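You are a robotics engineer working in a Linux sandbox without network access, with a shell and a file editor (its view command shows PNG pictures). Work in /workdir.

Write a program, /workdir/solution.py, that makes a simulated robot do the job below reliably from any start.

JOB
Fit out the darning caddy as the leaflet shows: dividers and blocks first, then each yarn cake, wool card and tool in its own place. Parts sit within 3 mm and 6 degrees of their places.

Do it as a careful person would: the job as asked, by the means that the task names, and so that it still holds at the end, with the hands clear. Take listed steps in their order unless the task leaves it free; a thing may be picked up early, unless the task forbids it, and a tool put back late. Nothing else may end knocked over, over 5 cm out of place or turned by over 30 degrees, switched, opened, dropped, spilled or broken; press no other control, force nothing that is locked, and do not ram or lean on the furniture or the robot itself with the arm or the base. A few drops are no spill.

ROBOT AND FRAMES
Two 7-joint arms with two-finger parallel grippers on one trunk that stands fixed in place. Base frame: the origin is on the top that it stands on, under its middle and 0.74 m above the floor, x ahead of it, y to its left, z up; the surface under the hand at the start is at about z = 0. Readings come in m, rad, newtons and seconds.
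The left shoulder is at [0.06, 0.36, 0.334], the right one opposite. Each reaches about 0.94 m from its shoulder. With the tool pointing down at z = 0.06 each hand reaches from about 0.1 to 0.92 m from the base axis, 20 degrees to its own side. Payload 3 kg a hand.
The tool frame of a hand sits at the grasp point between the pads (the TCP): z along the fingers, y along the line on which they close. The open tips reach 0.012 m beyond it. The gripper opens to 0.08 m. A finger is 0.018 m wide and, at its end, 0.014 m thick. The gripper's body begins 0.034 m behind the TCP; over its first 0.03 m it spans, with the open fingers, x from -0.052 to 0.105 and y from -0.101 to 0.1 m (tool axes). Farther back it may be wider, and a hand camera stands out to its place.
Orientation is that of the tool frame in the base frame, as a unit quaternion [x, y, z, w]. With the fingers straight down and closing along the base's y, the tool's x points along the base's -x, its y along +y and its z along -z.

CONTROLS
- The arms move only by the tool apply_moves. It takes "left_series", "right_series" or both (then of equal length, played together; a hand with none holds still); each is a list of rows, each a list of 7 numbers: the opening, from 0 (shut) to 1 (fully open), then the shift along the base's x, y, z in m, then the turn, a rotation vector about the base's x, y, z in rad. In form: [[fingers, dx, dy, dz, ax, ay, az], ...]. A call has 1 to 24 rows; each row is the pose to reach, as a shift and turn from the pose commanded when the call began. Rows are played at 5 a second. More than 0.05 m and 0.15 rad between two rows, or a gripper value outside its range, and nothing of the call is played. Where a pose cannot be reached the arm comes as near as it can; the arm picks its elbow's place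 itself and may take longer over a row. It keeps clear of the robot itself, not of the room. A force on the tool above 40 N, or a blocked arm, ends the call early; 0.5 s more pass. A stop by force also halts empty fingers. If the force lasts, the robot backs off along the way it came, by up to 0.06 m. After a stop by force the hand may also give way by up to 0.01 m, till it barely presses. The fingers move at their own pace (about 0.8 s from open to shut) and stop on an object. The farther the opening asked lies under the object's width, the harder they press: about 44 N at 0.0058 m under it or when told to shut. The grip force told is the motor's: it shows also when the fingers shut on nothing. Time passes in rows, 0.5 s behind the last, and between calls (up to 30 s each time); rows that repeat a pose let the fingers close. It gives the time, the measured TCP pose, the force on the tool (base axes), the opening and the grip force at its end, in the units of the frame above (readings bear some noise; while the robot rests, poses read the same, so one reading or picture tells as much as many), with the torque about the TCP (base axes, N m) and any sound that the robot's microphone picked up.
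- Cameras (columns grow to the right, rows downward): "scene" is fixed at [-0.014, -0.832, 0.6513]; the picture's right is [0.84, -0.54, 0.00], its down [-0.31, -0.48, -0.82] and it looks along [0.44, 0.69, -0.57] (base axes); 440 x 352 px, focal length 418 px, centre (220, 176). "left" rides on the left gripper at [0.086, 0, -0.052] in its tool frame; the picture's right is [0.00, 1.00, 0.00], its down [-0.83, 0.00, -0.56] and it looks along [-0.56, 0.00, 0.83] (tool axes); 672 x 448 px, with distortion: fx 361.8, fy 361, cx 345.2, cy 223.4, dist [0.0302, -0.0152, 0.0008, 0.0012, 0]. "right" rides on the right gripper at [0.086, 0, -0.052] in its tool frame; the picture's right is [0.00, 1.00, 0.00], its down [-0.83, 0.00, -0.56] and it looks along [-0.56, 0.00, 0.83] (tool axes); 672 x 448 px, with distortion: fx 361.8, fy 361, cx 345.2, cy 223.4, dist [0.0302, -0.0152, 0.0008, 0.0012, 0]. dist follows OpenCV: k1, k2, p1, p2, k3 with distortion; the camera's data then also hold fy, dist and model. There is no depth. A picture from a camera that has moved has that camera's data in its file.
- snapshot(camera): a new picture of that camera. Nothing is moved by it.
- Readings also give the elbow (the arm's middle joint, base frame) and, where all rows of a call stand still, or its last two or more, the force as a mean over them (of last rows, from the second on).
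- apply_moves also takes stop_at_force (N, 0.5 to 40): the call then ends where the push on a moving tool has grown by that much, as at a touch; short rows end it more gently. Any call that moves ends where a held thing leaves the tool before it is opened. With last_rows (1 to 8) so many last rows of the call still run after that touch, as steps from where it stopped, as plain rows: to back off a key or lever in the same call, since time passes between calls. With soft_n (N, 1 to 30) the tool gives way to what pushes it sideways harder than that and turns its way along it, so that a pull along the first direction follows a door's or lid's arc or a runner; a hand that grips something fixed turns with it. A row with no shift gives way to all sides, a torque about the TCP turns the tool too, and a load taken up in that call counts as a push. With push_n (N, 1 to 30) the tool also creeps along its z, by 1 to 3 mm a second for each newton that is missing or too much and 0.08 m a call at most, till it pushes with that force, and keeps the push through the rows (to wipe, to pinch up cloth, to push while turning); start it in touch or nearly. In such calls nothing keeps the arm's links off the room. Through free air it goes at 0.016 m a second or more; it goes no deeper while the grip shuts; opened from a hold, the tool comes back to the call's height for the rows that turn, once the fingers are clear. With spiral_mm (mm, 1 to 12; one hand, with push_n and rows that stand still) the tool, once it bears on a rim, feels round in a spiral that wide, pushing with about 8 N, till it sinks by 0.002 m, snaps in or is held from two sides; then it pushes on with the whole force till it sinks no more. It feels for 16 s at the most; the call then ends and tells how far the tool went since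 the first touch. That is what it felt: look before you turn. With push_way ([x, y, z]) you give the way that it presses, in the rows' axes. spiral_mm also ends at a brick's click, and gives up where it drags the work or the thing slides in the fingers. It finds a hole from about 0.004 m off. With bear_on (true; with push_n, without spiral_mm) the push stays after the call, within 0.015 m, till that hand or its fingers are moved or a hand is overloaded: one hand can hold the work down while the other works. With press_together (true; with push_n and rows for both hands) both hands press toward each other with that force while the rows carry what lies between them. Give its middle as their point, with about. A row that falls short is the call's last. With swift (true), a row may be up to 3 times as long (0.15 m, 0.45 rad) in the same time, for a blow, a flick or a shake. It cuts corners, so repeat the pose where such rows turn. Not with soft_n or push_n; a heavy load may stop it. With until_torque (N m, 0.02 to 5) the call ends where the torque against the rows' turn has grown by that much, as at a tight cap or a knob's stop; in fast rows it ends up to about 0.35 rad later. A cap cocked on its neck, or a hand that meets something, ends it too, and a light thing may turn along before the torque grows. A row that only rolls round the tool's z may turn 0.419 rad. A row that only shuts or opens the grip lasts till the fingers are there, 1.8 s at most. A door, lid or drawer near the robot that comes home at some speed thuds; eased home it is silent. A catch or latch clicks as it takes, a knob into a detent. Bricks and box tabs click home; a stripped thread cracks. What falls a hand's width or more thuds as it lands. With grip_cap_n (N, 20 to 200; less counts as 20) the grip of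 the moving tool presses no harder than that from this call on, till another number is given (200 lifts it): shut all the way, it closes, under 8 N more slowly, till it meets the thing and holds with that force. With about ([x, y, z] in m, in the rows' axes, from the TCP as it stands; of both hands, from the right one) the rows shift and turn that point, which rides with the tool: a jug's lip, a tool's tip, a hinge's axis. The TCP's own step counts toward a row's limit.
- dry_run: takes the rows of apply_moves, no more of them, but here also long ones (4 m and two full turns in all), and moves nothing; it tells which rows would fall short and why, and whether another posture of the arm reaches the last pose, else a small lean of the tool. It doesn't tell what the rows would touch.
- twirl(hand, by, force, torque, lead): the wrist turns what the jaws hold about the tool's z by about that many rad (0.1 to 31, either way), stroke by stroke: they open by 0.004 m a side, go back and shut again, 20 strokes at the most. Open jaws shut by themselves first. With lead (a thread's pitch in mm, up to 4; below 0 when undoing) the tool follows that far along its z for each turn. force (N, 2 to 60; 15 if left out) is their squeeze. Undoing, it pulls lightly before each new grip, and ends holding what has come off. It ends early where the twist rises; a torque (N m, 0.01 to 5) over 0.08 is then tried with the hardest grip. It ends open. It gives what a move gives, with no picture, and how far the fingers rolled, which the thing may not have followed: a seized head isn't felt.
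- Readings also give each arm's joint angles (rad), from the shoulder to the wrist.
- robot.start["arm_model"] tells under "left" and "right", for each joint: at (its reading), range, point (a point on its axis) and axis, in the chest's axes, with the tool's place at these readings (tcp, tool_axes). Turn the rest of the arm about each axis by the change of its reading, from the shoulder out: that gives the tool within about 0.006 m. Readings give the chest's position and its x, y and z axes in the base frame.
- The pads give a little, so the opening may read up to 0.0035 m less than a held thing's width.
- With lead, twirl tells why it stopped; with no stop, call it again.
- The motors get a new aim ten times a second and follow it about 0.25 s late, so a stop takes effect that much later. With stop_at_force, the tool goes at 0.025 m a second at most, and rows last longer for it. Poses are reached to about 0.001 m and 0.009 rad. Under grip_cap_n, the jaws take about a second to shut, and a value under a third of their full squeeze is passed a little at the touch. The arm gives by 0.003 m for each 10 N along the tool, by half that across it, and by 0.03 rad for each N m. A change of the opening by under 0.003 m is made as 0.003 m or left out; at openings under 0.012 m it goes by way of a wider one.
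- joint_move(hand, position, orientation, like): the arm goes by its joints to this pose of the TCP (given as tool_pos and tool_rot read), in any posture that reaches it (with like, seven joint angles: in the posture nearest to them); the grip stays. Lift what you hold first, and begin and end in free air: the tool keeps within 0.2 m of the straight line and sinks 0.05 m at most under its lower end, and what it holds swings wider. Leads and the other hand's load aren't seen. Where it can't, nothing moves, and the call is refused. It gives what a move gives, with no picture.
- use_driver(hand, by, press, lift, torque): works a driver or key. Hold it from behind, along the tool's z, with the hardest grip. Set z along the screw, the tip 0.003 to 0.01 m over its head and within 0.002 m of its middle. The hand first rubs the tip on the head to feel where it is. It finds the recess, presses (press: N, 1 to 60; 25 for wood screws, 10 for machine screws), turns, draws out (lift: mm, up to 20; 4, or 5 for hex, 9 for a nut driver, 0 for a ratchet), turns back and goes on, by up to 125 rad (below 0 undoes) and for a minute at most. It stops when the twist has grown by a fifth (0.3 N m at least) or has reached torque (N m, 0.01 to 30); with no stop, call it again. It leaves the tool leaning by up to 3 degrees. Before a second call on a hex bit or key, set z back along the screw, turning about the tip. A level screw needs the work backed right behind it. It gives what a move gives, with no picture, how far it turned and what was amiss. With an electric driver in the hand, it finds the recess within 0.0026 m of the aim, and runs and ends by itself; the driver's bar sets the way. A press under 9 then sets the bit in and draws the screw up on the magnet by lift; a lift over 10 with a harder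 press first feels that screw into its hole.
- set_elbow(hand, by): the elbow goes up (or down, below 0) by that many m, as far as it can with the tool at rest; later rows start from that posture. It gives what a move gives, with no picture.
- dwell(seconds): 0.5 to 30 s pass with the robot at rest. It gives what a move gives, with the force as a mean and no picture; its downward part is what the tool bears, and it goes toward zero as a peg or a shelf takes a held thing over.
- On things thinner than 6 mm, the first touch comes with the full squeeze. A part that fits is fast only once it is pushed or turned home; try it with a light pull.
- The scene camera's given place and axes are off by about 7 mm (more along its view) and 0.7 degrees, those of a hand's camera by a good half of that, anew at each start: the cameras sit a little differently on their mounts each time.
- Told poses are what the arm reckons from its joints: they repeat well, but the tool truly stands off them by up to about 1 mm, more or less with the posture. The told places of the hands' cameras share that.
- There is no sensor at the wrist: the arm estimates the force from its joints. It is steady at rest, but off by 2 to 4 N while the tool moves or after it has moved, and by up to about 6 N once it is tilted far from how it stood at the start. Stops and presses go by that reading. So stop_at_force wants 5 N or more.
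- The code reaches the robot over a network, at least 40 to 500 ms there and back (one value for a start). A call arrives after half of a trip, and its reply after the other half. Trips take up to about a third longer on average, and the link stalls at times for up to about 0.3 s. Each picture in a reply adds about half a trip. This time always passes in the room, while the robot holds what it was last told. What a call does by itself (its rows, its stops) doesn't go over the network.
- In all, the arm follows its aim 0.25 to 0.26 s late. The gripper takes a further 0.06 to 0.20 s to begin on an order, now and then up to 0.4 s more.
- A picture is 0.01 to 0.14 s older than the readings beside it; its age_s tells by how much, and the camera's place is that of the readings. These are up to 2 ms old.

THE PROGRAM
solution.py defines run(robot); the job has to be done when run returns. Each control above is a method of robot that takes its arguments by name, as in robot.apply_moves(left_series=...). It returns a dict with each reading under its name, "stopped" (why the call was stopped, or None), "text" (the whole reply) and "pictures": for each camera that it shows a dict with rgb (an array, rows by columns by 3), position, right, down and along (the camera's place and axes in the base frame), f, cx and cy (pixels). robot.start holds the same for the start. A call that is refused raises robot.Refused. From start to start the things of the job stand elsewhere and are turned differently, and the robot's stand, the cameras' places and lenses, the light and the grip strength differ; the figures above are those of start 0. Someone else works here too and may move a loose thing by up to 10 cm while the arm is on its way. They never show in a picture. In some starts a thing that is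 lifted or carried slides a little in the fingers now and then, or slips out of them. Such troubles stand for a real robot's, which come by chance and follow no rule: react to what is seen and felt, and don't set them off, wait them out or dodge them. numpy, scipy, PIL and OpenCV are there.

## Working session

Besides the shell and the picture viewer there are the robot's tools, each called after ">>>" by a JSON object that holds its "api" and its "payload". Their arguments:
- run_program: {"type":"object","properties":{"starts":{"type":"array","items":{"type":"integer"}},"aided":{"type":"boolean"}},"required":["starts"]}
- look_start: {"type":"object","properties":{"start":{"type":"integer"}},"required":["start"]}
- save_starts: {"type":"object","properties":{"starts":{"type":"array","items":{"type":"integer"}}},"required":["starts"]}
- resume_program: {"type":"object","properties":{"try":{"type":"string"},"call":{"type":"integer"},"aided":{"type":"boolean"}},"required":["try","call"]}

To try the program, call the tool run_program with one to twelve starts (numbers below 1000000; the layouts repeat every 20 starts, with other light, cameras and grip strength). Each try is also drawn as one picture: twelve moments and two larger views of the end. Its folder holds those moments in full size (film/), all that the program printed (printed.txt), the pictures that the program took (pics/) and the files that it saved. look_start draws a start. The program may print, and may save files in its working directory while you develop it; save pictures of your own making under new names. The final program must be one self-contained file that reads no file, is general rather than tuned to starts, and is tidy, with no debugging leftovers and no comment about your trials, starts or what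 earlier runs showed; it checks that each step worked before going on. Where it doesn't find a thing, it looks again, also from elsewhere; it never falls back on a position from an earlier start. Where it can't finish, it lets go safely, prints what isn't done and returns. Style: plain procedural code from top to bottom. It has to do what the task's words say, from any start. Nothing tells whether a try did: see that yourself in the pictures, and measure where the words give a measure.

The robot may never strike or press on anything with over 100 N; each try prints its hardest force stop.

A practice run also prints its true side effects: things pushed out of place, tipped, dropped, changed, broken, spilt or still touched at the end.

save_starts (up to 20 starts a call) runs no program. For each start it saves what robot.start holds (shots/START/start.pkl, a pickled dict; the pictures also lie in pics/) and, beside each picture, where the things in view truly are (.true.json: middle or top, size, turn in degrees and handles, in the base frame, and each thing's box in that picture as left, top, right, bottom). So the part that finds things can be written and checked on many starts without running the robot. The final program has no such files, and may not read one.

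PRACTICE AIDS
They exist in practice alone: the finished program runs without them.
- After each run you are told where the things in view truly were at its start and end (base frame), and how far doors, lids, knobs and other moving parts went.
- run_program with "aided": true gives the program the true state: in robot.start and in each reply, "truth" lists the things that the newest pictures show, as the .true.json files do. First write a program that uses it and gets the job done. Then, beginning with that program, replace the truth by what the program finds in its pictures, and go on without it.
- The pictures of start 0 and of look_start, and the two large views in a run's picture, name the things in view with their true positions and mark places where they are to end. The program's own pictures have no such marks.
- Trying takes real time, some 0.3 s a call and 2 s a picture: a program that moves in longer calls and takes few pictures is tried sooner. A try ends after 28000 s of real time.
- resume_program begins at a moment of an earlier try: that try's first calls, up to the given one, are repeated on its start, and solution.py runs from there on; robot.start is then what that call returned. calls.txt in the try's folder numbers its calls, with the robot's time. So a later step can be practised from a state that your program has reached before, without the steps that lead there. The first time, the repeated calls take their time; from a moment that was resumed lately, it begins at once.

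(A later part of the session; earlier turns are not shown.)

View /workdir/v/scenes0.png

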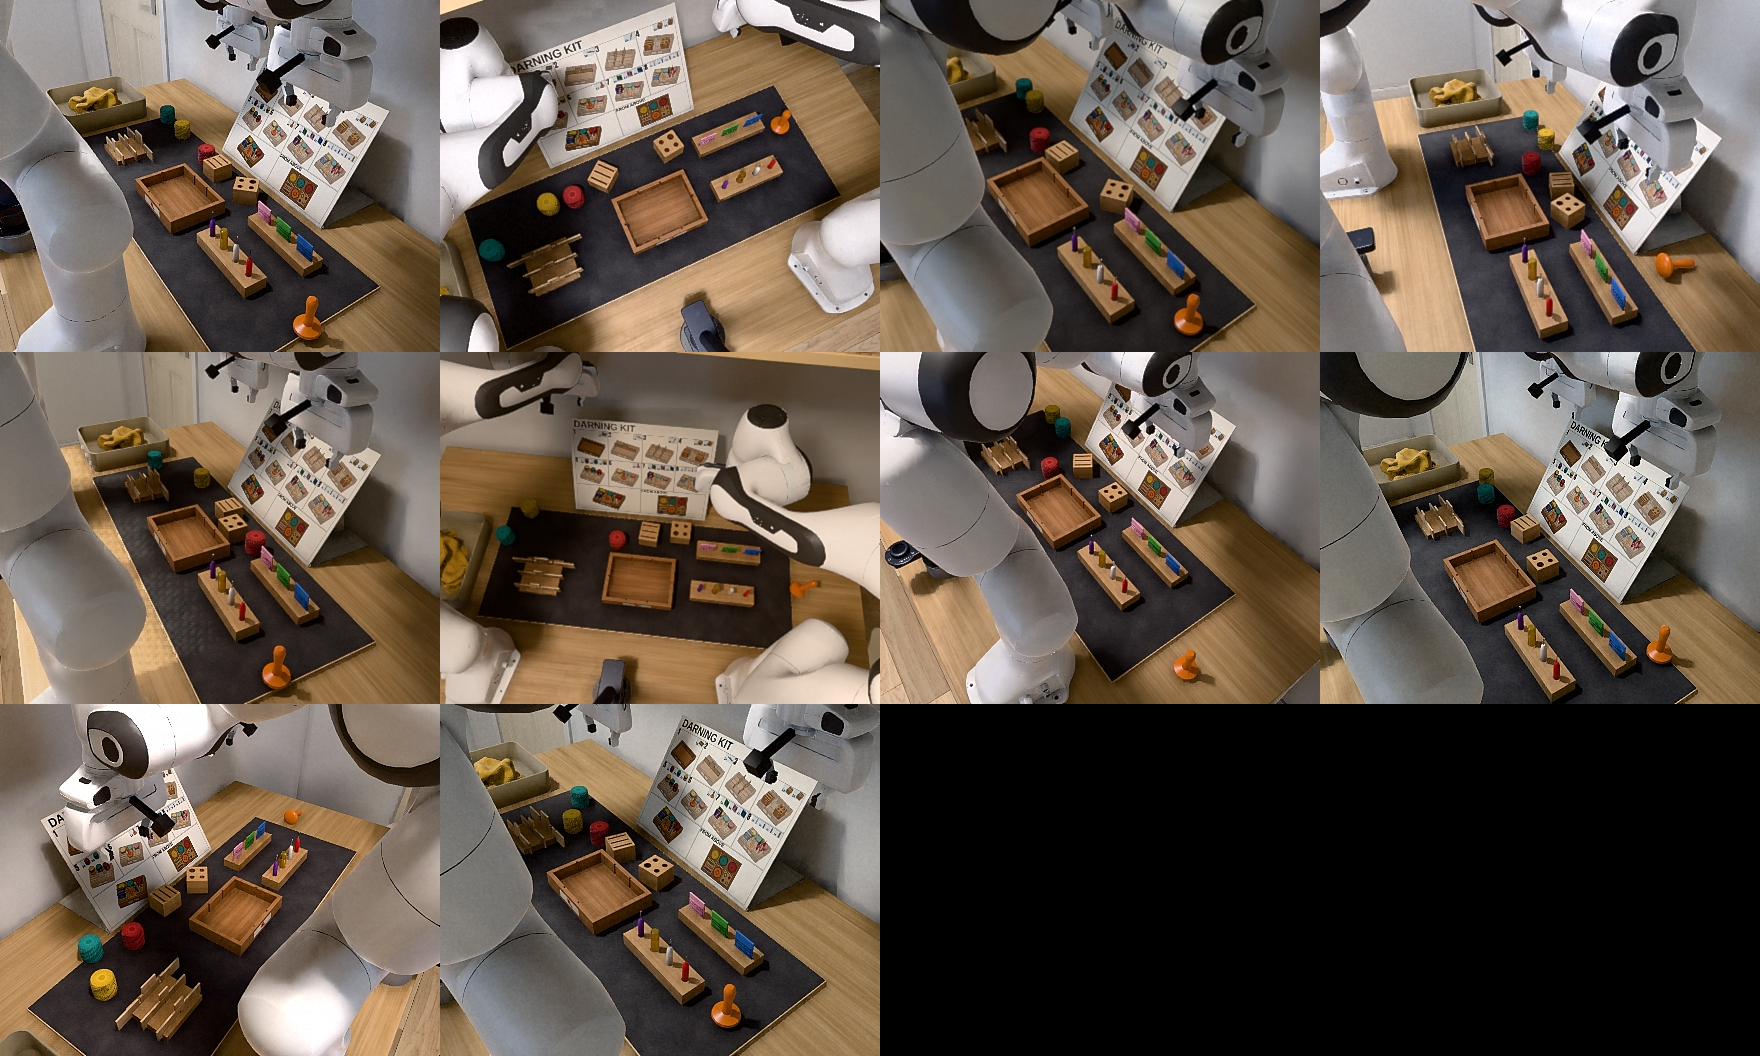

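View /workdir/v/s0.png

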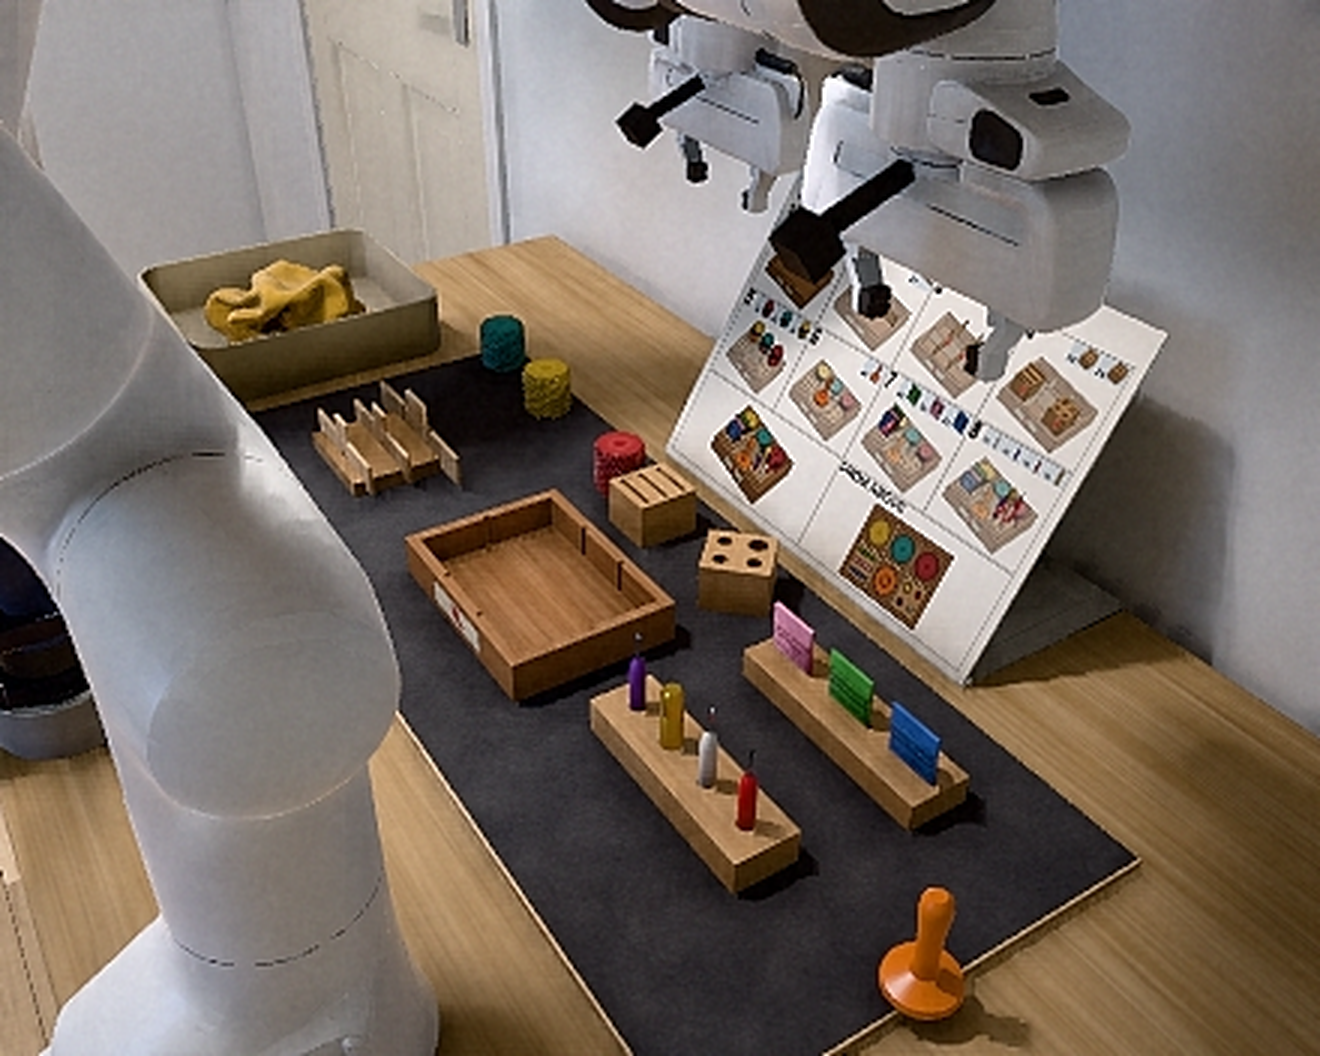

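View /workdir/v/scenes1.png

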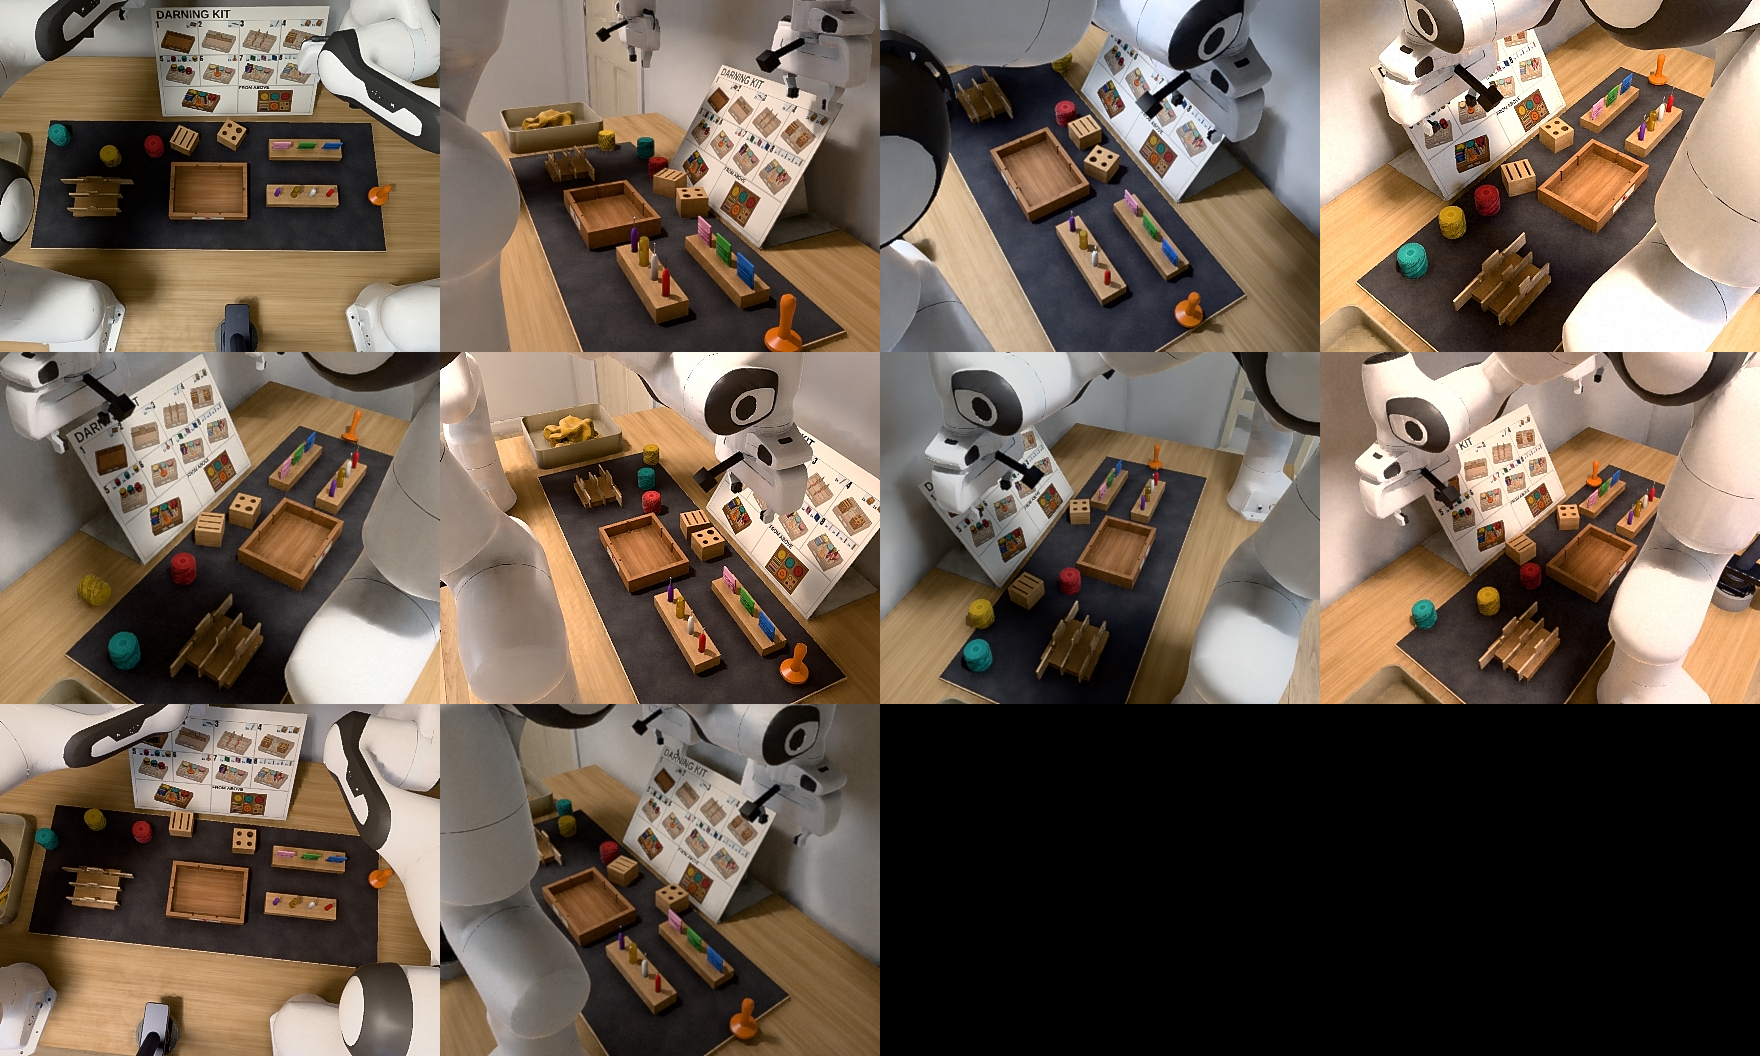

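```bash
cd /workdir; python3 -c "
import json,pickle
T={}
for s in range(20):
    d={}
    al=[]
    for c in ['scene','right','left']:
        t=json.load(open(f'shots/{s}/pics/000_{c}.true.json'))['things']
        if len(t)>len(al): al=t
    for i,t in enumerate(al):
        T.setdefault(t['name'],[]).append((s,t))
for n,l in T.items():
    print(n)
    for s,t in l: print('  ',s,t['centre'],t['size'],t['yaw'],t['tilt'],t['foot_top_z'], {k:v for k,v in t.items() if k not in ('name','centre','size','yaw','tilt','foot_top_z','box')} or '')
" > v/truth.txt; head -150 v/truth.txt
```

```text
long divider
   0 [0.378, 0.21, 0.039] [0.183, 0.004, 0.052] -90.0 0 [0.013, 0.065] 
   1 [0.328, 0.26, 0.039] [0.183, 0.004, 0.052] -90.0 0 [0.013, 0.065] 
   2 [0.328, 0.26, 0.039] [0.183, 0.004, 0.052] -90.0 0 [0.013, 0.065] 
   3 [0.378, 0.36, 0.039] [0.183, 0.004, 0.052] -90.0 0 [0.013, 0.065] 
   4 [0.378, 0.31, 0.039] [0.183, 0.004, 0.052] -90.0 0 [0.013, 0.065] 
   5 [0.328, 0.26, 0.039] [0.183, 0.004, 0.052] -90.0 0 [0.013, 0.065] 
   6 [0.328, 0.26, 0.039] [0.183, 0.004, 0.052] -90.0 0 [0.013, 0.065] 
   7 [0.328, 0.26, 0.039] [0.183, 0.004, 0.052] -90.0 0 [0.013, 0.065] 
   8 [0.378, 0.36, 0.039] [0.183, 0.004, 0.052] -90.0 0 [0.013, 0.065] 
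   9 [0.378, 0.31, 0.039] [0.183, 0.004, 0.052] -90.0 0 [0.013, 0.065] 
   10 [0.378, 0.36, 0.039] [0.183, 0.004, 0.052] -90.0 0 [0.013, 0.065] 
   11 [0.378, 0.36, 0.039] [0.183, 0.004, 0.052] -90.0 0 [0.013, 0.065] 
   12 [0.378, 0.31, 0.039] [0.183, 0.004, 0.052] -90.0 0 [0.013, 0.065] 
   13 [0.378, 0.31, 0.039] [0.183, 0.004, 0.052] -90.0 0 [0.013, 0.065] 
   14 [0.328, 0.31, 0.039] [0.183, 0.004, 0.052] -90.0 0 [0.013, 0.065] 
   15 [0.378, 0.26, 0.039] [0.183, 0.004, 0.052] -90.0 0 [0.013, 0.065] 
   16 [0.378, 0.31, 0.039] [0.183, 0.004, 0.052] -90.0 0 [0.013, 0.065] 
   17 [0.328, 0.41, 0.039] [0.183, 0.004, 0.052] -90.0 0 [0.013, 0.065] 
   18 [0.378, 0.21, 0.039] [0.183, 0.004, 0.052] -90.0 0 [0.013, 0.065] 
   19 [0.328, 0.26, 0.039] [0.183, 0.004, 0.052] -90.0 0 [0.013, 0.065] 
short divider
   0 [0.34, 0.21, 0.038] [0.131, 0.004, 0.05] -90.0 0 [0.013, 0.063] 
   0 [0.302, 0.21, 0.038] [0.131, 0.004, 0.05] -90.0 0 [0.013, 0.063] 
   1 [0.29, 0.26, 0.038] [0.131, 0.004, 0.05] -90.0 0 [0.013, 0.063] 
   1 [0.252, 0.26, 0.038] [0.131, 0.004, 0.05] -90.0 0 [0.013, 0.063] 
   2 [0.29, 0.26, 0.038] [0.131, 0.004, 0.05] -90.0 0 [0.013, 0.063] 
   3 [0.34, 0.36, 0.038] [0.131, 0.004, 0.05] -90.0 0 [0.013, 0.063] 
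   3 [0.302, 0.36, 0.038] [0.131, 0.004, 0.05] -90.0 0 [0.013, 0.063] 
   4 [0.34, 0.31, 0.038] [0.131, 0.004, 0.05] -90.0 0 [0.013, 0.063] 
   4 [0.302, 0.31, 0.038] [0.131, 0.004, 0.05] -90.0 0 [0.013, 0.063] 
   5 [0.29, 0.26, 0.038] [0.131, 0.004, 0.05] -90.0 0 [0.013, 0.063] 
   5 [0.252, 0.26, 0.038] [0.131, 0.004, 0.05] -90.0 0 [0.013, 0.063] 
   6 [0.29, 0.26, 0.038] [0.131, 0.004, 0.05] -90.0 0 [0.013, 0.063] 
   6 [0.252, 0.26, 0.038] [0.131, 0.004, 0.05] -90.0 0 [0.013, 0.063] 
   7 [0.29, 0.26, 0.038] [0.131, 0.004, 0.05] -90.0 0 [0.013, 0.063] 
   7 [0.252, 0.26, 0.038] [0.131, 0.004, 0.05] -90.0 0 [0.013, 0.063] 
   8 [0.34, 0.36, 0.038] [0.131, 0.004, 0.05] -90.0 0 [0.013, 0.063] 
   8 [0.302, 0.36, 0.038] [0.131, 0.004, 0.05] -90.0 0 [0.013, 0.063] 
   9 [0.34, 0.31, 0.038] [0.131, 0.004, 0.05] -90.0 0 [0.013, 0.063] 
   9 [0.302, 0.31, 0.038] [0.131, 0.004, 0.05] -90.0 0 [0.013, 0.063] 
   10 [0.34, 0.36, 0.038] [0.131, 0.004, 0.05] -90.0 0 [0.013, 0.063] 
   10 [0.302, 0.36, 0.038] [0.131, 0.004, 0.05] -90.0 0 [0.013, 0.063] 
   11 [0.34, 0.36, 0.038] [0.131, 0.004, 0.05] -90.0 0 [0.013, 0.063] 
   11 [0.302, 0.36, 0.038] [0.131, 0.004, 0.05] -90.0 0 [0.013, 0.063] 
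   12 [0.34, 0.31, 0.038] [0.131, 0.004, 0.05] -90.0 0 [0.013, 0.063] 
   12 [0.302, 0.31, 0.038] [0.131, 0.004, 0.05] -90.0 0 [0.013, 0.063] 
   13 [0.34, 0.31, 0.038] [0.131, 0.004, 0.05] -90.0 0 [0.013, 0.063] 
   13 [0.302, 0.31, 0.038] [0.131, 0.004, 0.05] -90.0 0 [0.013, 0.063] 
   14 [0.29, 0.31, 0.038] [0.131, 0.004, 0.05] -90.0 0 [0.013, 0.063] 
   14 [0.252, 0.31, 0.038] [0.131, 0.004, 0.05] -90.0 0 [0.013, 0.063] 
   15 [0.34, 0.26, 0.038] [0.131, 0.004, 0.05] -90.0 0 [0.013, 0.063] 
   15 [0.302, 0.26, 0.038] [0.131, 0.004, 0.05] -90.0 0 [0.013, 0.063] 
   16 [0.34, 0.31, 0.038] [0.131, 0.004, 0.05] -90.0 0 [0.013, 0.063] 
   16 [0.302, 0.31, 0.038] [0.131, 0.004, 0.05] -90.0 0 [0.013, 0.063] 
   17 [0.29, 0.41, 0.038] [0.131, 0.004, 0.05] -90.0 0 [0.013, 0.063] 
   17 [0.252, 0.41, 0.038] [0.131, 0.004, 0.05] -90.0 0 [0.013, 0.063] 
   18 [0.34, 0.21, 0.038] [0.131, 0.004, 0.05] -90.0 0 [0.013, 0.063] 
   18 [0.302, 0.21, 0.038] [0.131, 0.004, 0.05] -90.0 0 [0.013, 0.063] 
   19 [0.29, 0.26, 0.038] [0.131, 0.004, 0.05] -90.0 0 [0.013, 0.063] 
yarn cake
   0 [0.524, 0.213, 0.033] [0.049, 0.049, 0.048] 123.0 0 [0.009, 0.057] 
   0 [0.533, 0.333, 0.033] [0.049, 0.049, 0.048] 70.0 0 [0.009, 0.057] 
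   0 [0.509, 0.042, 0.033] [0.049, 0.049, 0.048] -94.0 0 [0.009, 0.057] 
   1 [0.433, 0.214, 0.033] [0.049, 0.049, 0.048] 90.0 0 [0.009, 0.057] 
   1 [0.38, 0.375, 0.033] [0.049, 0.049, 0.048] -131.0 0 [0.009, 0.057] 
   1 [0.425, 0.15, 0.033] [0.049, 0.049, 0.048] -90.0 0 [0.009, 0.057] 
   2 [0.484, 0.305, 0.033] [0.049, 0.049, 0.048] 158.0 0 [0.009, 0.057] 
   2 [0.49, 0.381, 0.033] [0.049, 0.049, 0.048] -18.0 0 [0.009, 0.057] 
   2 [0.41, 0.143, 0.033] [0.049, 0.049, 0.048] -112.0 0 [0.009, 0.057] 
   3 [0.555, 0.321, 0.033] [0.049, 0.049, 0.048] 92.0 0 [0.009, 0.057] 
   3 [0.551, 0.444, 0.033] [0.049, 0.049, 0.048] 167.0 0 [0.009, 0.057] 
   3 [0.473, 0.22, 0.033] [0.049, 0.049, 0.048] 91.0 0 [0.009, 0.057] 
   4 [0.509, 0.271, 0.033] [0.049, 0.049, 0.048] -16.0 0 [0.009, 0.057] 
   4 [0.418, 0.454, 0.033] [0.049, 0.049, 0.048] -9.0 0 [0.009, 0.057] 
   4 [0.492, -0.087, 0.033] [0.049, 0.049, 0.048] -153.0 0 [0.009, 0.057] 
   5 [0.501, 0.347, 0.033] [0.049, 0.049, 0.048] 156.0 0 [0.009, 0.057] 
   5 [0.401, 0.398, 0.033] [0.049, 0.049, 0.048] -17.0 0 [0.009, 0.057] 
   5 [0.423, 0.054, 0.033] [0.049, 0.049, 0.048] 108.0 0 [0.009, 0.057] 
   6 [0.511, 0.341, 0.033] [0.049, 0.049, 0.048] -88.0 0 [0.009, 0.057] 
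   6 [0.502, 0.262, 0.033] [0.049, 0.049, 0.048] 103.0 0 [0.009, 0.057] 
   6 [0.37, 0.119, 0.033] [0.049, 0.049, 0.048] 118.0 0 [0.009, 0.057] 
   7 [0.497, 0.379, 0.033] [0.049, 0.049, 0.048] -63.0 0 [0.009, 0.057] 
   7 [0.455, 0.295, 0.033] [0.049, 0.049, 0.048] 159.0 0 [0.009, 0.057] 
   7 [0.453, 0.161, 0.033] [0.049, 0.049, 0.048] -121.0 0 [0.009, 0.057] 
   8 [0.463, 0.403, 0.033] [0.049, 0.049, 0.048] 159.0 0 [0.009, 0.057] 
   8 [0.557, 0.353, 0.033] [0.049, 0.049, 0.048] 14.0 0 [0.009, 0.057] 
   8 [0.506, 0.273, 0.033] [0.049, 0.049, 0.048] -155.0 0 [0.009, 0.057] 
   9 [0.439, 0.281, 0.033] [0.049, 0.049, 0.048] -146.0 0 [0.009, 0.057] 
   9 [0.515, 0.378, 0.033] [0.049, 0.049, 0.048] -132.0 0 [0.009, 0.057] 
   9 [0.465, 0.19, 0.033] [0.049, 0.049, 0.048] -22.0 0 [0.009, 0.057] 
   10 [0.447, 0.331, 0.033] [0.049, 0.049, 0.048] 25.0 0 [0.009, 0.057] 
   10 [0.507, 0.475, 0.033] [0.049, 0.049, 0.048] 94.0 0 [0.009, 0.057] 
   10 [0.476, 0.217, 0.033] [0.049, 0.049, 0.048] 165.0 0 [0.009, 0.057] 
   11 [0.481, 0.489, 0.033] [0.049, 0.049, 0.048] -56.0 0 [0.009, 0.057] 
   11 [0.561, 0.387, 0.033] [0.049, 0.049, 0.048] 32.0 0 [0.009, 0.057] 
   11 [0.533, 0.232, 0.033] [0.049, 0.049, 0.048] 30.0 0 [0.009, 0.057] 
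   12 [0.581, 0.337, 0.029] [0.049, 0.049, 0.048] 58.0 18 [-0.004, 0.062] 
   12 [0.49, 0.146, 0.033] [0.049, 0.049, 0.048] -12.0 0 [0.009, 0.057] 
   13 [0.508, 0.278, 0.033] [0.049, 0.049, 0.048] 150.0 0 [0.009, 0.057] 
   13 [0.5, 0.384, 0.033] [0.049, 0.049, 0.048] 38.0 0 [0.009, 0.057] 
   13 [0.494, 0.195, 0.033] [0.049, 0.049, 0.048] 59.0 0 [0.009, 0.057] 
   14 [0.56, 0.344, 0.024] [0.049, 0.049, 0.048] -93.0 90 [-0.005, 0.052] 
   14 [0.417, 0.415, 0.033] [0.049, 0.049, 0.048] -54.0 0 [0.009, 0.057] 
   14 [0.445, 0.212, 0.033] [0.049, 0.049, 0.048] 158.0 0 [0.009, 0.057] 
   15 [0.545, 0.353, 0.033] [0.049, 0.049, 0.048] -23.0 0 [0.009, 0.057] 
   15 [0.479, 0.235, 0.033] [0.049, 0.049, 0.048] -23.0 0 [0.009, 0.057] 
   15 [0.446, 0.123, 0.033] [0.049, 0.049, 0.048] -161.0 0 [0.009, 0.057] 
   16 [0.559, 0.323, 0.033] [0.049, 0.049, 0.048] 81.0 0 [0.009, 0.057] 
   16 [0.506, 0.41, 0.033] [0.049, 0.049, 0.048] -132.0 0 [0.009, 0.057] 
   16 [0.421, 0.166, 0.033] [0.049, 0.049, 0.048] 116.0 0 [0.009, 0.057] 
   17 [0.42, 0.377, 0.033] [0.049, 0.049, 0.048] -105.0 0 [0.009, 0.057] 
   17 [0.507, 0.488, 0.033] [0.049, 0.049, 0.048] -45.0 0 [0.009, 0.057] 
   17 [0.392, 0.26, 0.033] [0.049, 0.049, 0.048] -80.0 0 [0.009, 0.057] 
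   18 [0.521, 0.243, 0.033] [0.049, 0.049, 0.048] 129.0 0 [0.009, 0.057] 
   18 [0.454, 0.36, 0.033] [0.049, 0.049, 0.048] -91.0 0 [0.009, 0.057] 
   18 [0.5, 0.112, 0.033] [0.049, 0.049, 0.048] -173.0 0 [0.009, 0.057] 
   19 [0.416, 0.309, 0.033] [0.049, 0.049, 0.048] 119.0 0 [0.009, 0.057] 
   19 [0.455, 0.41, 0.033] [0.049, 0.049, 0.048] 119.0 0 [0.009, 0.057] 
   19 [0.449, 0.116, 0.033] [0.049, 0.049, 0.048] 135.0 0 [0.009, 0.057] 
slotted block
   0 [0.5, -0.03, 0.031] [0.054, 0.058, 0.044] -90.0 0 [0.009, 0.053] 
   1 [0.445, 0.063, 0.031] [0.054, 0.058, 0.044] 41.0 0 [0.009, 0.053] 
   2 [0.422, 0.056, 0.031] [0.054, 0.058, 0.044] -83.0 0 [0.009, 0.053] 
   3 [0.511, 0.102, 0.031] [0.054, 0.058, 0.044] 164.0 0 [0.009, 0.053] 
   4 [0.5, 0.07, 0.031] [0.054, 0.058, 0.044] -90.0 0 [0.009, 0.053] 
   5 [0.455, -0.04, 0.031] [0.054, 0.058, 0.044] 86.0 0 [0.009, 0.053] 
   6 [0.454, 0.074, 0.031] [0.054, 0.058, 0.044] 146.0 0 [0.009, 0.053] 
   7 [0.471, 0.084, 0.031] [0.054, 0.058, 0.044] -83.0 0 [0.009, 0.053] 
   8 [0.527, 0.136, 0.031] [0.054, 0.058, 0.044] -8.0 0 [0.009, 0.053] 
   9 [0.473, 0.111, 0.031] [0.054, 0.058, 0.044] 167.0 0 [0.009, 0.053] 
   10 [0.494, 0.137, 0.031] [0.054, 0.058, 0.044] -25.0 0 [0.009, 0.053] 
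   11 [0.526, 0.146, 0.031] [0.054, 0.058, 0.044] 35.0 0 [0.009, 0.053] 
   12 [0.5, 0.07, 0.031] [0.054, 0.058, 0.044] -90.0 0 [0.009, 0.053] 
   13 [0.488, 0.106, 0.031] [0.054, 0.058, 0.044] -32.0 0 [0.009, 0.053] 
   14 [0.467, 0.088, 0.031] [0.054, 0.058, 0.044] 25.0 0 [0.009, 0.053] 
   15 [0.506, -0.004, 0.031] [0.054, 0.058, 0.044] 81.0 0 [0.009, 0.053] 
   16 [0.502, 0.228, 0.031] [0.054, 0.058, 0.044] 170.0 0 [0.009, 0.053] 
   17 [0.472, 0.2, 0.031] [0.054, 0.058, 0.044] -101.0 0 [0.009, 0.053] 
   18 [0.535, 0.011, 0.031] [0.054, 0.058, 0.044] 180.0 0 [0.009, 0.053] 
   19 [0.438, 0.028, 0.031] [0.054, 0.058, 0.044] -70.0 0 [0.009, 0.053] 
drilled block
   0 [0.505, -0.155, 0.031] [0.054, 0.058, 0.044] -134.0 0 [0.009, 0.053] 
   1 [0.454, -0.123, 0.031] [0.054, 0.058, 0.044] -171.0 0 [0.009, 0.053] 
   2 [0.452, -0.127, 0.031] [0.054, 0.058, 0.044] -144.0 0 [0.009, 0.053] 
   3 [0.489, 0.012, 0.031] [0.054, 0.058, 0.044] 21.0 0 [0.009, 0.053] 
   4 [0.471, -0.008, 0.031] [0.054, 0.058, 0.044] -179.0 0 [0.009, 0.053] 
   5 [0.472, -0.135, 0.031] [0.054, 0.058, 0.044] 0.0 0 [0.009, 0.053] 
   6 [0.45, -0.08, 0.031] [0.054, 0.058, 0.044] -90.0 0 [0.009, 0.053] 
   7 [0.433, -0.065, 0.031] [0.054, 0.058, 0.044] 89.0 0 [0.009, 0.053] 
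```

```bash
cd /workdir; sed -n '151,400p' v/truth.txt | awk '/^[a-z]/{n=$0; c=0; print; next} {c++; if (n ~ /mushroom|drilled/ || n=="" || c<=9) print}' | sed 's/\[0.054, 0.058, 0.044\]//; s/\[0.05, 0.05, 0.084\]//'; grep -A70 'wool card' v/truth.txt | awk '{print $1,$2,$3,$8,$9}' | head -62 | paste - - - ; grep -A20 'needle' v/truth.txt | awk '{print $1,$2,$3,$8,$9}' | paste - - - -
```

```text
   8 [0.508, 0.027, 0.031]  -143.0 0 [0.009, 0.053] 
   9 [0.486, -0.015, 0.031]  10.0 0 [0.009, 0.053] 
   10 [0.512, 0.011, 0.031]  149.0 0 [0.009, 0.053] 
   11 [0.527, 0.037, 0.031]  74.0 0 [0.009, 0.053] 
   12 [0.484, -0.034, 0.031]  28.0 0 [0.009, 0.053] 
   13 [0.509, -0.055, 0.031]  76.0 0 [0.009, 0.053] 
   14 [0.436, -0.005, 0.031]  12.0 0 [0.009, 0.053] 
   15 [0.5, -0.08, 0.031]  -90.0 0 [0.009, 0.053] 
   16 [0.508, -0.082, 0.031]  26.0 0 [0.009, 0.053] 
   17 [0.448, 0.02, 0.031]  -138.0 0 [0.009, 0.053] 
   18 [0.504, -0.16, 0.031]  -178.0 0 [0.009, 0.053] 
   19 [0.476, -0.136, 0.031]  -87.0 0 [0.009, 0.053] 
small darning mushroom
   0 [0.372, -0.526, 0.051]  39.0 0 [0.009, 0.093] 
   1 [0.393, -0.427, 0.051]  132.0 0 [0.009, 0.093] 
   2 [0.382, -0.438, 0.051]  100.0 0 [0.009, 0.093] 
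   3 [0.642, -0.204, 0.017]  68.0 102 [-0.026, 0.06] 
   4 [0.345, -0.412, 0.051]  167.0 0 [0.009, 0.093] 
   5 [0.337, -0.506, 0.044]  40.0 21 [-0.008, 0.096] 
   6 [0.297, -0.543, 0.042]  -27.0 0 [0.0, 0.084] 
   7 [0.504, -0.388, 0.051]  -19.0 0 [0.009, 0.093] 
   8 [0.453, -0.452, 0.017]  -47.0 102 [-0.021, 0.055] 
   9 [0.363, -0.374, 0.051]  144.0 0 [0.009, 0.093] 
   10 [0.348, -0.369, 0.051]  -14.0 0 [0.009, 0.093] 
   11 [0.46, -0.37, 0.051]  85.0 0 [0.009, 0.093] 
   12 [0.444, -0.406, 0.051]  -109.0 0 [0.009, 0.093] 
   13 [0.443, -0.42, 0.051]  -26.0 0 [0.009, 0.093] 
   14 [0.365, -0.454, 0.044]  -50.0 23 [-0.008, 0.097] 
   15 [0.48, -0.434, 0.051]  -154.0 0 [0.009, 0.093] 
   16 [0.384, -0.426, 0.051]  1.0 0 [0.009, 0.093] 
   17 [0.492, -0.194, 0.051]  174.0 0 [0.009, 0.093] 
   18 [0.442, -0.523, 0.051]  -135.0 0 [0.009, 0.093] 
   19 [0.385, -0.479, 0.051]  36.0 0 [0.009, 0.093] 
darning wool card
   0 [0.473, -0.401, 0.044] [0.044, 0.007, 0.062] -90.0 3 [0.013, 0.075] 
   0 [0.473, -0.269, 0.044] [0.044, 0.007, 0.062] -90.0 3 [0.013, 0.075] 
   0 [0.473, -0.335, 0.044] [0.044, 0.007, 0.062] -90.0 3 [0.013, 0.075] 
   1 [0.423, -0.351, 0.044] [0.044, 0.007, 0.062] -90.0 3 [0.013, 0.075] 
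   1 [0.423, -0.219, 0.044] [0.044, 0.007, 0.062] -90.0 3 [0.013, 0.075] 
   1 [0.423, -0.285, 0.044] [0.044, 0.007, 0.062] -90.0 3 [0.013, 0.075] 
   2 [0.423, -0.351, 0.044] [0.044, 0.007, 0.062] -90.0 3 [0.013, 0.075] 
   2 [0.423, -0.219, 0.044] [0.044, 0.007, 0.062] -90.0 3 [0.013, 0.075] 
   2 [0.423, -0.285, 0.044] [0.044, 0.007, 0.062] -90.0 3 [0.013, 0.075] 
short loom pick
   0 [0.345, -0.386, 0.058] [0.012, 0.012, 0.09] -90.0 0 [0.013, 0.103] 
   1 [0.295, -0.336, 0.058] [0.012, 0.012, 0.09] -90.0 0 [0.013, 0.103] 
   2 [0.295, -0.336, 0.058] [0.012, 0.012, 0.09] -90.0 0 [0.013, 0.103] 
   3 [0.345, -0.236, 0.058] [0.012, 0.012, 0.09] -90.0 0 [0.013, 0.103] 
   4 [0.345, -0.286, 0.058] [0.012, 0.012, 0.09] -90.0 0 [0.013, 0.103] 
   5 [0.295, -0.336, 0.058] [0.012, 0.012, 0.09] -90.0 0 [0.013, 0.103] 
   6 [0.295, -0.336, 0.058] [0.012, 0.012, 0.09] -90.0 0 [0.013, 0.103] 
   7 [0.295, -0.336, 0.058] [0.012, 0.012, 0.09] -90.0 0 [0.013, 0.103] 
   8 [0.345, -0.236, 0.058] [0.012, 0.012, 0.09] -90.0 0 [0.013, 0.103] 
short crochet hook
   0 [0.345, -0.254, 0.058] [0.012, 0.012, 0.09] -90.0 0 [0.013, 0.103] 
   1 [0.295, -0.204, 0.058] [0.012, 0.012, 0.09] -90.0 0 [0.013, 0.103] 
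   2 [0.295, -0.204, 0.058] [0.012, 0.012, 0.09] -90.0 0 [0.013, 0.103] 
   3 [0.345, -0.104, 0.058] [0.012, 0.012, 0.09] -90.0 0 [0.013, 0.103] 
   4 [0.345, -0.154, 0.058] [0.012, 0.012, 0.09] -90.0 0 [0.013, 0.103] 
   5 [0.295, -0.204, 0.058] [0.012, 0.012, 0.09] -90.0 0 [0.013, 0.103] 
   6 [0.295, -0.204, 0.058] [0.012, 0.012, 0.09] -90.0 0 [0.013, 0.103] 
   7 [0.295, -0.204, 0.058] [0.012, 0.012, 0.09] -90.0 0 [0.013, 0.103] 
   8 [0.345, -0.104, 0.058] [0.012, 0.012, 0.09] -90.0 0 [0.013, 0.103] 
latch hook
   0 [0.345, -0.342, 0.058] [0.012, 0.012, 0.09] -90.0 0 [0.013, 0.103] 
   1 [0.295, -0.292, 0.058] [0.012, 0.012, 0.09] -90.0 0 [0.013, 0.103] 
   2 [0.295, -0.292, 0.058] [0.012, 0.012, 0.09] -90.0 0 [0.013, 0.103] 
   3 [0.345, -0.192, 0.058] [0.012, 0.012, 0.09] -90.0 0 [0.013, 0.103] 
   4 [0.345, -0.242, 0.058] [0.012, 0.012, 0.09] -90.0 0 [0.013, 0.103] 
   5 [0.295, -0.292, 0.058] [0.012, 0.012, 0.09] -90.0 0 [0.013, 0.103] 
   6 [0.295, -0.292, 0.058] [0.012, 0.012, 0.09] -90.0 0 [0.013, 0.103] 
   7 [0.295, -0.292, 0.058] [0.012, 0.012, 0.09] -90.0 0 [0.013, 0.103] 
   8 [0.345, -0.192, 0.058] [0.012, 0.012, 0.09] -90.0 0 [0.013, 0.103] 
needle case
   0 [0.345, -0.298, 0.05] [0.016, 0.016, 0.073] -90.0 0 [0.013, 0.086] 
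   1 [0.295, -0.248, 0.05] [0.016, 0.016, 0.073] -90.0 0 [0.013, 0.086] 
   2 [0.295, -0.248, 0.05] [0.016, 0.016, 0.073] -90.0 0 [0.013, 0.086] 
   3 [0.345, -0.148, 0.05] [0.016, 0.016, 0.073] -90.0 0 [0.013, 0.086] 
   4 [0.345, -0.198, 0.05] [0.016, 0.016, 0.073] -90.0 0 [0.013, 0.086] 
   5 [0.295, -0.248, 0.05] [0.016, 0.016, 0.073] -90.0 0 [0.013, 0.086] 
   6 [0.295, -0.248, 0.05] [0.016, 0.016, 0.073] -90.0 0 [0.013, 0.086] 
   7 [0.295, -0.248, 0.05] [0.016, 0.016, 0.073] -90.0 0 [0.013, 0.086] 
   8 [0.345, -0.148, 0.05] [0.016, 0.016, 0.073] -90.0 0 [0.013, 0.086] 
caddy leaflet
   2 [0.632, -0.001, 0.133] [0.42, 0.193, 0.265] -90.0 0 [0.0, 0.265] 
   19 [0.625, -0.03, 0.133] [0.42, 0.193, 0.265] -90.0 0 [0.0, 0.265] 
card stand
   12 [0.475, -0.235, 0.021] [0.19, 0.052, 0.024] -90.0 0 [0.009, 0.033] 
darning wool card  	0 [0.473, -0.401, -90.0 3	0 [0.473, -0.269, -90.0 3
0 [0.473, -0.335, -90.0 3	1 [0.423, -0.351, -90.0 3	1 [0.423, -0.219, -90.0 3
1 [0.423, -0.285, -90.0 3	2 [0.423, -0.351, -90.0 3	2 [0.423, -0.219, -90.0 3
2 [0.423, -0.285, -90.0 3	3 [0.474, -0.251, -90.0 3	3 [0.474, -0.119, -90.0 3
3 [0.474, -0.185, -90.0 3	4 [0.473, -0.301, -90.0 3	4 [0.473, -0.169, -90.0 3
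4 [0.473, -0.235, -90.0 3	5 [0.424, -0.351, -90.0 3	5 [0.424, -0.219, -90.0 3
5 [0.424, -0.285, -90.0 3	6 [0.424, -0.351, -90.0 3	6 [0.424, -0.219, -90.0 3
6 [0.424, -0.285, -90.0 3	7 [0.424, -0.351, -90.0 3	7 [0.424, -0.219, -90.0 3
7 [0.424, -0.285, -90.0 3	8 [0.473, -0.251, -90.0 3	8 [0.473, -0.119, -90.0 3
8 [0.473, -0.185, -90.0 3	9 [0.473, -0.301, -90.0 3	9 [0.473, -0.169, -90.0 3
9 [0.473, -0.235, -90.0 3	10 [0.473, -0.251, -90.0 3	10 [0.473, -0.119, -90.0 3
10 [0.473, -0.185, -90.0 3	11 [0.473, -0.251, -90.0 3	11 [0.473, -0.119, -90.0 3
11 [0.473, -0.185, -90.0 3	12 [0.474, -0.301, -90.0 3	12 [0.474, -0.169, -90.0 3
12 [0.474, -0.235, -90.0 3	13 [0.473, -0.301, -90.0 3	13 [0.473, -0.169, -90.0 3
13 [0.473, -0.235, -90.0 3	14 [0.424, -0.301, -90.0 3	14 [0.424, -0.169, -90.0 3
14 [0.424, -0.235, -90.0 3	15 [0.473, -0.351, -90.0 3	15 [0.473, -0.219, -90.0 3
15 [0.473, -0.285, -90.0 3	16 [0.474, -0.301, -90.0 3	16 [0.474, -0.169, -90.0 3
16 [0.474, -0.235, -90.0 3	17 [0.423, -0.201, -90.0 3	17 [0.423, -0.069, -90.0 3
17 [0.423, -0.135, -90.0 3	18 [0.473, -0.401, -90.0 3	18 [0.473, -0.269, -90.0 3
18 [0.473, -0.335, -90.0 3	19 [0.424, -0.351, -90.0 3	19 [0.424, -0.219, -90.0 3
19 [0.424, -0.285, -90.0 3	short loom pick  	
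needle case   	0 [0.345, -0.298, -90.0 0	1 [0.295, -0.248, -90.0 0	2 [0.295, -0.248, -90.0 0
3 [0.345, -0.148, -90.0 0	4 [0.345, -0.198, -90.0 0	5 [0.295, -0.248, -90.0 0	6 [0.295, -0.248, -90.0 0
7 [0.295, -0.248, -90.0 0	8 [0.345, -0.148, -90.0 0	9 [0.345, -0.198, -90.0 0	10 [0.345, -0.148, -90.0 0
11 [0.345, -0.148, -90.0 0	12 [0.345, -0.198, -90.0 0	13 [0.345, -0.198, -90.0 0	14 [0.295, -0.198, -90.0 0
15 [0.345, -0.248, -90.0 0	16 [0.345, -0.198, -90.0 0	17 [0.295, -0.098, -90.0 0	18 [0.345, -0.298, -90.0 0
19 [0.295, -0.248, -90.0 0			
```

```bash
cd /workdir; cat > solution.py <<'EOF'
import numpy as np, pickle, time
from scipy.spatial.transform import Rotation as Rot
DOWN = Rot.from_quat([0,1,0,0])
def ori(yaw=0., pitch=0.):
    return Rot.from_euler('z', yaw, degrees=True)*Rot.from_euler('y', pitch, degrees=True)*DOWN
def run(robot):
    S={'r':robot.start}
    log=[]
    def go(h,p,R,g=1.0):
        r=S['r']
        p0=np.array(r[h+'_tool_pos']); R0=Rot.from_quat(r[h+'_tool_rot'])
        d=np.array(p)-p0; w=(R*R0.inv()).as_rotvec()
        n=int(max(np.linalg.norm(d)/0.04,np.linalg.norm(w)/0.13))+1
        rows=[[g,*(d*k/n),*(w*k/n)] for k in range(1,n+1)]
        t=time.time()
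        r=robot.apply_moves(**{h+'_series':[[float(x) for x in q] for q in rows]})
        print('move',h,np.round(p,3),n,'real',round(time.time()-t,2),list(r['pictures']),r['stopped'],r[h+'_tool_pos'],r['t'])
        S['r']=r
        return r
    def look(h,target,dist,yaw,pitch,name):
        R=ori(yaw,pitch)
        along=R.apply([-0.56,0,0.83]); along/=np.linalg.norm(along)
        p=np.array(target)-along*dist-R.apply([0.086,0,-0.052])
        r=go(h,p,R)
        t=time.time()
        s=robot.snapshot(camera=h)
        print('snap real',round(time.time()-t,2), list(s.keys())[:4], s.get('t'))
        log.append((name,h,s))
        return s
    r=go('left',[0.45,0.35,0.30],ori())
    print(r['text'])
    look('right',[0.68,-0.04,0.13],0.36,0,-15,'leaf')
    look('right',[0.63,-0.14,0.05],0.19,0,-15,'leaf_above')
    look('right',[0.63,0.05,0.05],0.19,0,-15,'leaf_done')
    look('right',[0.68,0.05,0.13],0.21,0,-15,'leaf56')
    look('right',[0.68,-0.14,0.13],0.21,0,-15,'leaf78')
    look('right',[0.73,-0.14,0.20],0.21,0,-15,'leaf34')
    look('right',[0.73,0.05,0.20],0.21,0,-15,'leaf12')
    look('right',[0.38,-0.06,0.02],0.30,0,34,'caddy_top')
    look('right',[0.38,-0.06,0.02],0.21,0,34,'caddy_top_near')
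    look('right',[0.38,-0.06,0.02],0.24,0,0,'caddy0')
    look('right',[0.38,-0.06,0.02],0.24,60,0,'caddy60')
    look('right',[0.50,-0.09,0.04],0.19,0,20,'blocks')
    look('right',[0.345,-0.32,0.06],0.19,0,-10,'tools')
    look('right',[0.473,-0.335,0.05],0.21,0,-10,'cards')
    look('right',[0.372,-0.526,0.05],0.21,0,-10,'mush')
    look('left',[0.34,0.21,0.04],0.21,0,-10,'div')
    look('left',[0.34,0.21,0.04],0.21,0,34,'divtop')
    look('left',[0.34,0.21,0.04],0.21,-70,0,'divside')
    look('left',[0.525,0.27,0.04],0.2,0,0,'cakes')
    pickle.dump(log,open('log.pkl','wb'))
EOF
```

```text
(no output)
```

>>> {"api": "run_program", "payload": {"starts": [0], "aided": true}}

```text
start 0: the program ran to its end; ended at 52 s after 39 calls; force stops 0; side effects: none; picture: runs/003_start0/film.png
truly, at the start (base frame, m): long divider middle [0.378, 0.21, 0.039], turned -90.0 degrees; short divider middle [0.34, 0.21, 0.038], turned -90.0 degrees; short divider middle [0.302, 0.21, 0.038], turned -90.0 degrees; yarn cake middle [0.524, 0.213, 0.033], turned 123.0 degrees; yarn cake middle [0.533, 0.333, 0.033], turned 70.0 degrees; yarn cake middle [0.509, 0.042, 0.033], turned -94.0 degrees; slotted block middle [0.5, -0.03, 0.031], turned -90.0 degrees; drilled block middle [0.505, -0.155, 0.031], turned -134.0 degrees; small darning mushroom middle [0.372, -0.526, 0.051], turned 39.0 degrees; darning wool card middle [0.473, -0.401, 0.044], turned -90.0 degrees; darning wool card middle [0.473, -0.269, 0.044], turned -90.0 degrees; darning wool card middle [0.473, -0.335, 0.044], turned -90.0 degrees; short loom pick middle [0.345, -0.386, 0.058], turned -90.0 degrees; short crochet hook middle [0.345, -0.254, 0.058], turned -90.0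 degrees; latch hook middle [0.345, -0.342, 0.058], turned -90.0 degrees; needle case middle [0.345, -0.298, 0.05], turned -90.0 degrees
truly, at the end (base frame, m): long divider middle [0.378, 0.21, 0.039], turned -90.0 degrees; short divider middle [0.34, 0.21, 0.038], turned -90.0 degrees; yarn cake middle [0.524, 0.213, 0.033], turned 123.0 degrees; yarn cake middle [0.533, 0.333, 0.033], turned 70.0 degrees; slotted block middle [0.5, -0.03, 0.031], turned -90.0 degrees; drilled block middle [0.505, -0.155, 0.031], turned -134.0 degrees; small darning mushroom middle [0.372, -0.526, 0.051], turned 39.0 degrees; darning wool card middle [0.473, -0.401, 0.044], turned -90.0 degrees; darning wool card middle [0.473, -0.269, 0.044], turned -90.0 degrees; darning wool card middle [0.473, -0.335, 0.044], turned -90.0 degrees; short loom pick middle [0.345, -0.386, 0.058], turned -90.0 degrees; short crochet hook middle [0.345, -0.254, 0.058], turned -90.0 degrees; latch hook middle [0.345, -0.342, 0.058], turned -90.0 degrees; needle case middle [0.345, -0.298, 0.05], turned -90.0 degrees; tool stand middle [0.345, -0.32, 0.023], turned -90.0 degrees; card stand middle [0.475, -0.335, 0.021], turned -90.0 degrees
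47] 6 real 0.49 [] None [0.5841, -0.1407, 0.146] 7.8
snap real 0.42 ['stopped', 'text', 'taken', 'truth'] None
move right [0.583 0.05  0.147] 5 real 0.47 [] None [0.5826, 0.0502, 0.1467] 10.3
snap real 0.42 ['stopped', 'text', 'taken', 'truth'] None
move right [0.618 0.05  0.24 ] 3 real 0.44 [] None [0.6176, 0.05, 0.2401] 12.2
snap real 0.4 ['stopped', 'text', 'taken', 'truth'] None
move right [ 0.618 -0.14   0.24 ] 5 real 0.53 [] None [0.6178, -0.1407, 0.2398] 14.5
snap real 0.44 ['stopped', 'text', 'taken', 'truth'] None
move right [ 0.668 -0.14   0.31 ] 3 real 0.43 [] None [0.6683, -0.1394, 0.3097] 16.4
snap real 0.46 ['stopped', 'text', 'taken', 'truth'] None
move right [0.668 0.05  0.31 ] 5 real 0.47 [] None [0.6684, 0.0497, 0.3097] 18.7
snap real 0.39 ['stopped', 'text', 'taken', 'truth'] None
move right [ 0.422 -0.06   0.229] 8 real 0.59 [] None [0.4223, -0.0599, 0.2296] 21.7
snap real 0.46 ['stopped', 'text', 'taken', 'truth'] None
move right [ 0.422 -0.06   0.139] 3 real 0.36 [] None [0.4218, -0.0599, 0.1381] 23.5
snap real 0.41 ['stopped', 'text', 'taken', 'truth'] None
move right [ 0.332 -0.06   0.167] 5 real 0.44 [] None [0.3318, -0.06, 0.1677] 25.8
snap real 0.42 ['stopped', 'text', 'taken', 'truth'] None
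move right [ 0.356 -0.102  0.167] 9 real 0.59 [] None [0.356, -0.1022, 0.1665] 28.9
snap real 0.47 ['stopped', 'text', 'taken', 'truth'] None
move right [ 0.517 -0.09   0.146] 9 real 0.61 [] None [0.517, -0.0895, 0.1463] 32.0
snap real 0.42 ['stopped', 'text', 'taken', 'truth'] None
move right [ 0.307 -0.32   0.16 ] 8 real 1.0 [] None [0.333, -0.2918, 0.1587] 35.8
snap real 0.55 ['stopped', 'text', 'taken', 'truth'] None
move right [ 0.421 -0.335  0.165] 3 real 0.29 [] None [0.3491, -0.2999, 0.1597] 37.3
snap real 0.41 ['stopped', 'text', 'taken', 'truth'] None
move right [ 0.32  -0.526  0.165] 6 real 0.35 [] None [0.345, -0.3279, 0.1602] 39.2
snap real 0.4 ['stopped', 'text', 'taken', 'truth'] None
move left [0.288 0.21  0.155] 7 real 0.89 [] None [0.3101, 0.2293, 0.1744] 42.8
snap real 0.55 ['stopped', 'text', 'taken', 'truth'] None
move left [0.382 0.21  0.159] 6 real 0.35 [] None [0.3176, 0.2264, 0.1726] 44.3
snap real 0.46 ['stopped', 'text', 'taken', 'truth'] None
move left [0.329 0.24  0.162] 10 real 0.76 [] None [0.3281, 0.2392, 0.1618] 47.7
snap real 0.48 ['stopped', 'text', 'taken', 'truth'] None
move left [0.499 0.27  0.154] 10 real 0.82 [] None [0.4999, 0.2708, 0.154] 51.6
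snap real 0.47 ['stopped', 'text', 'taken', 'truth'] None
```

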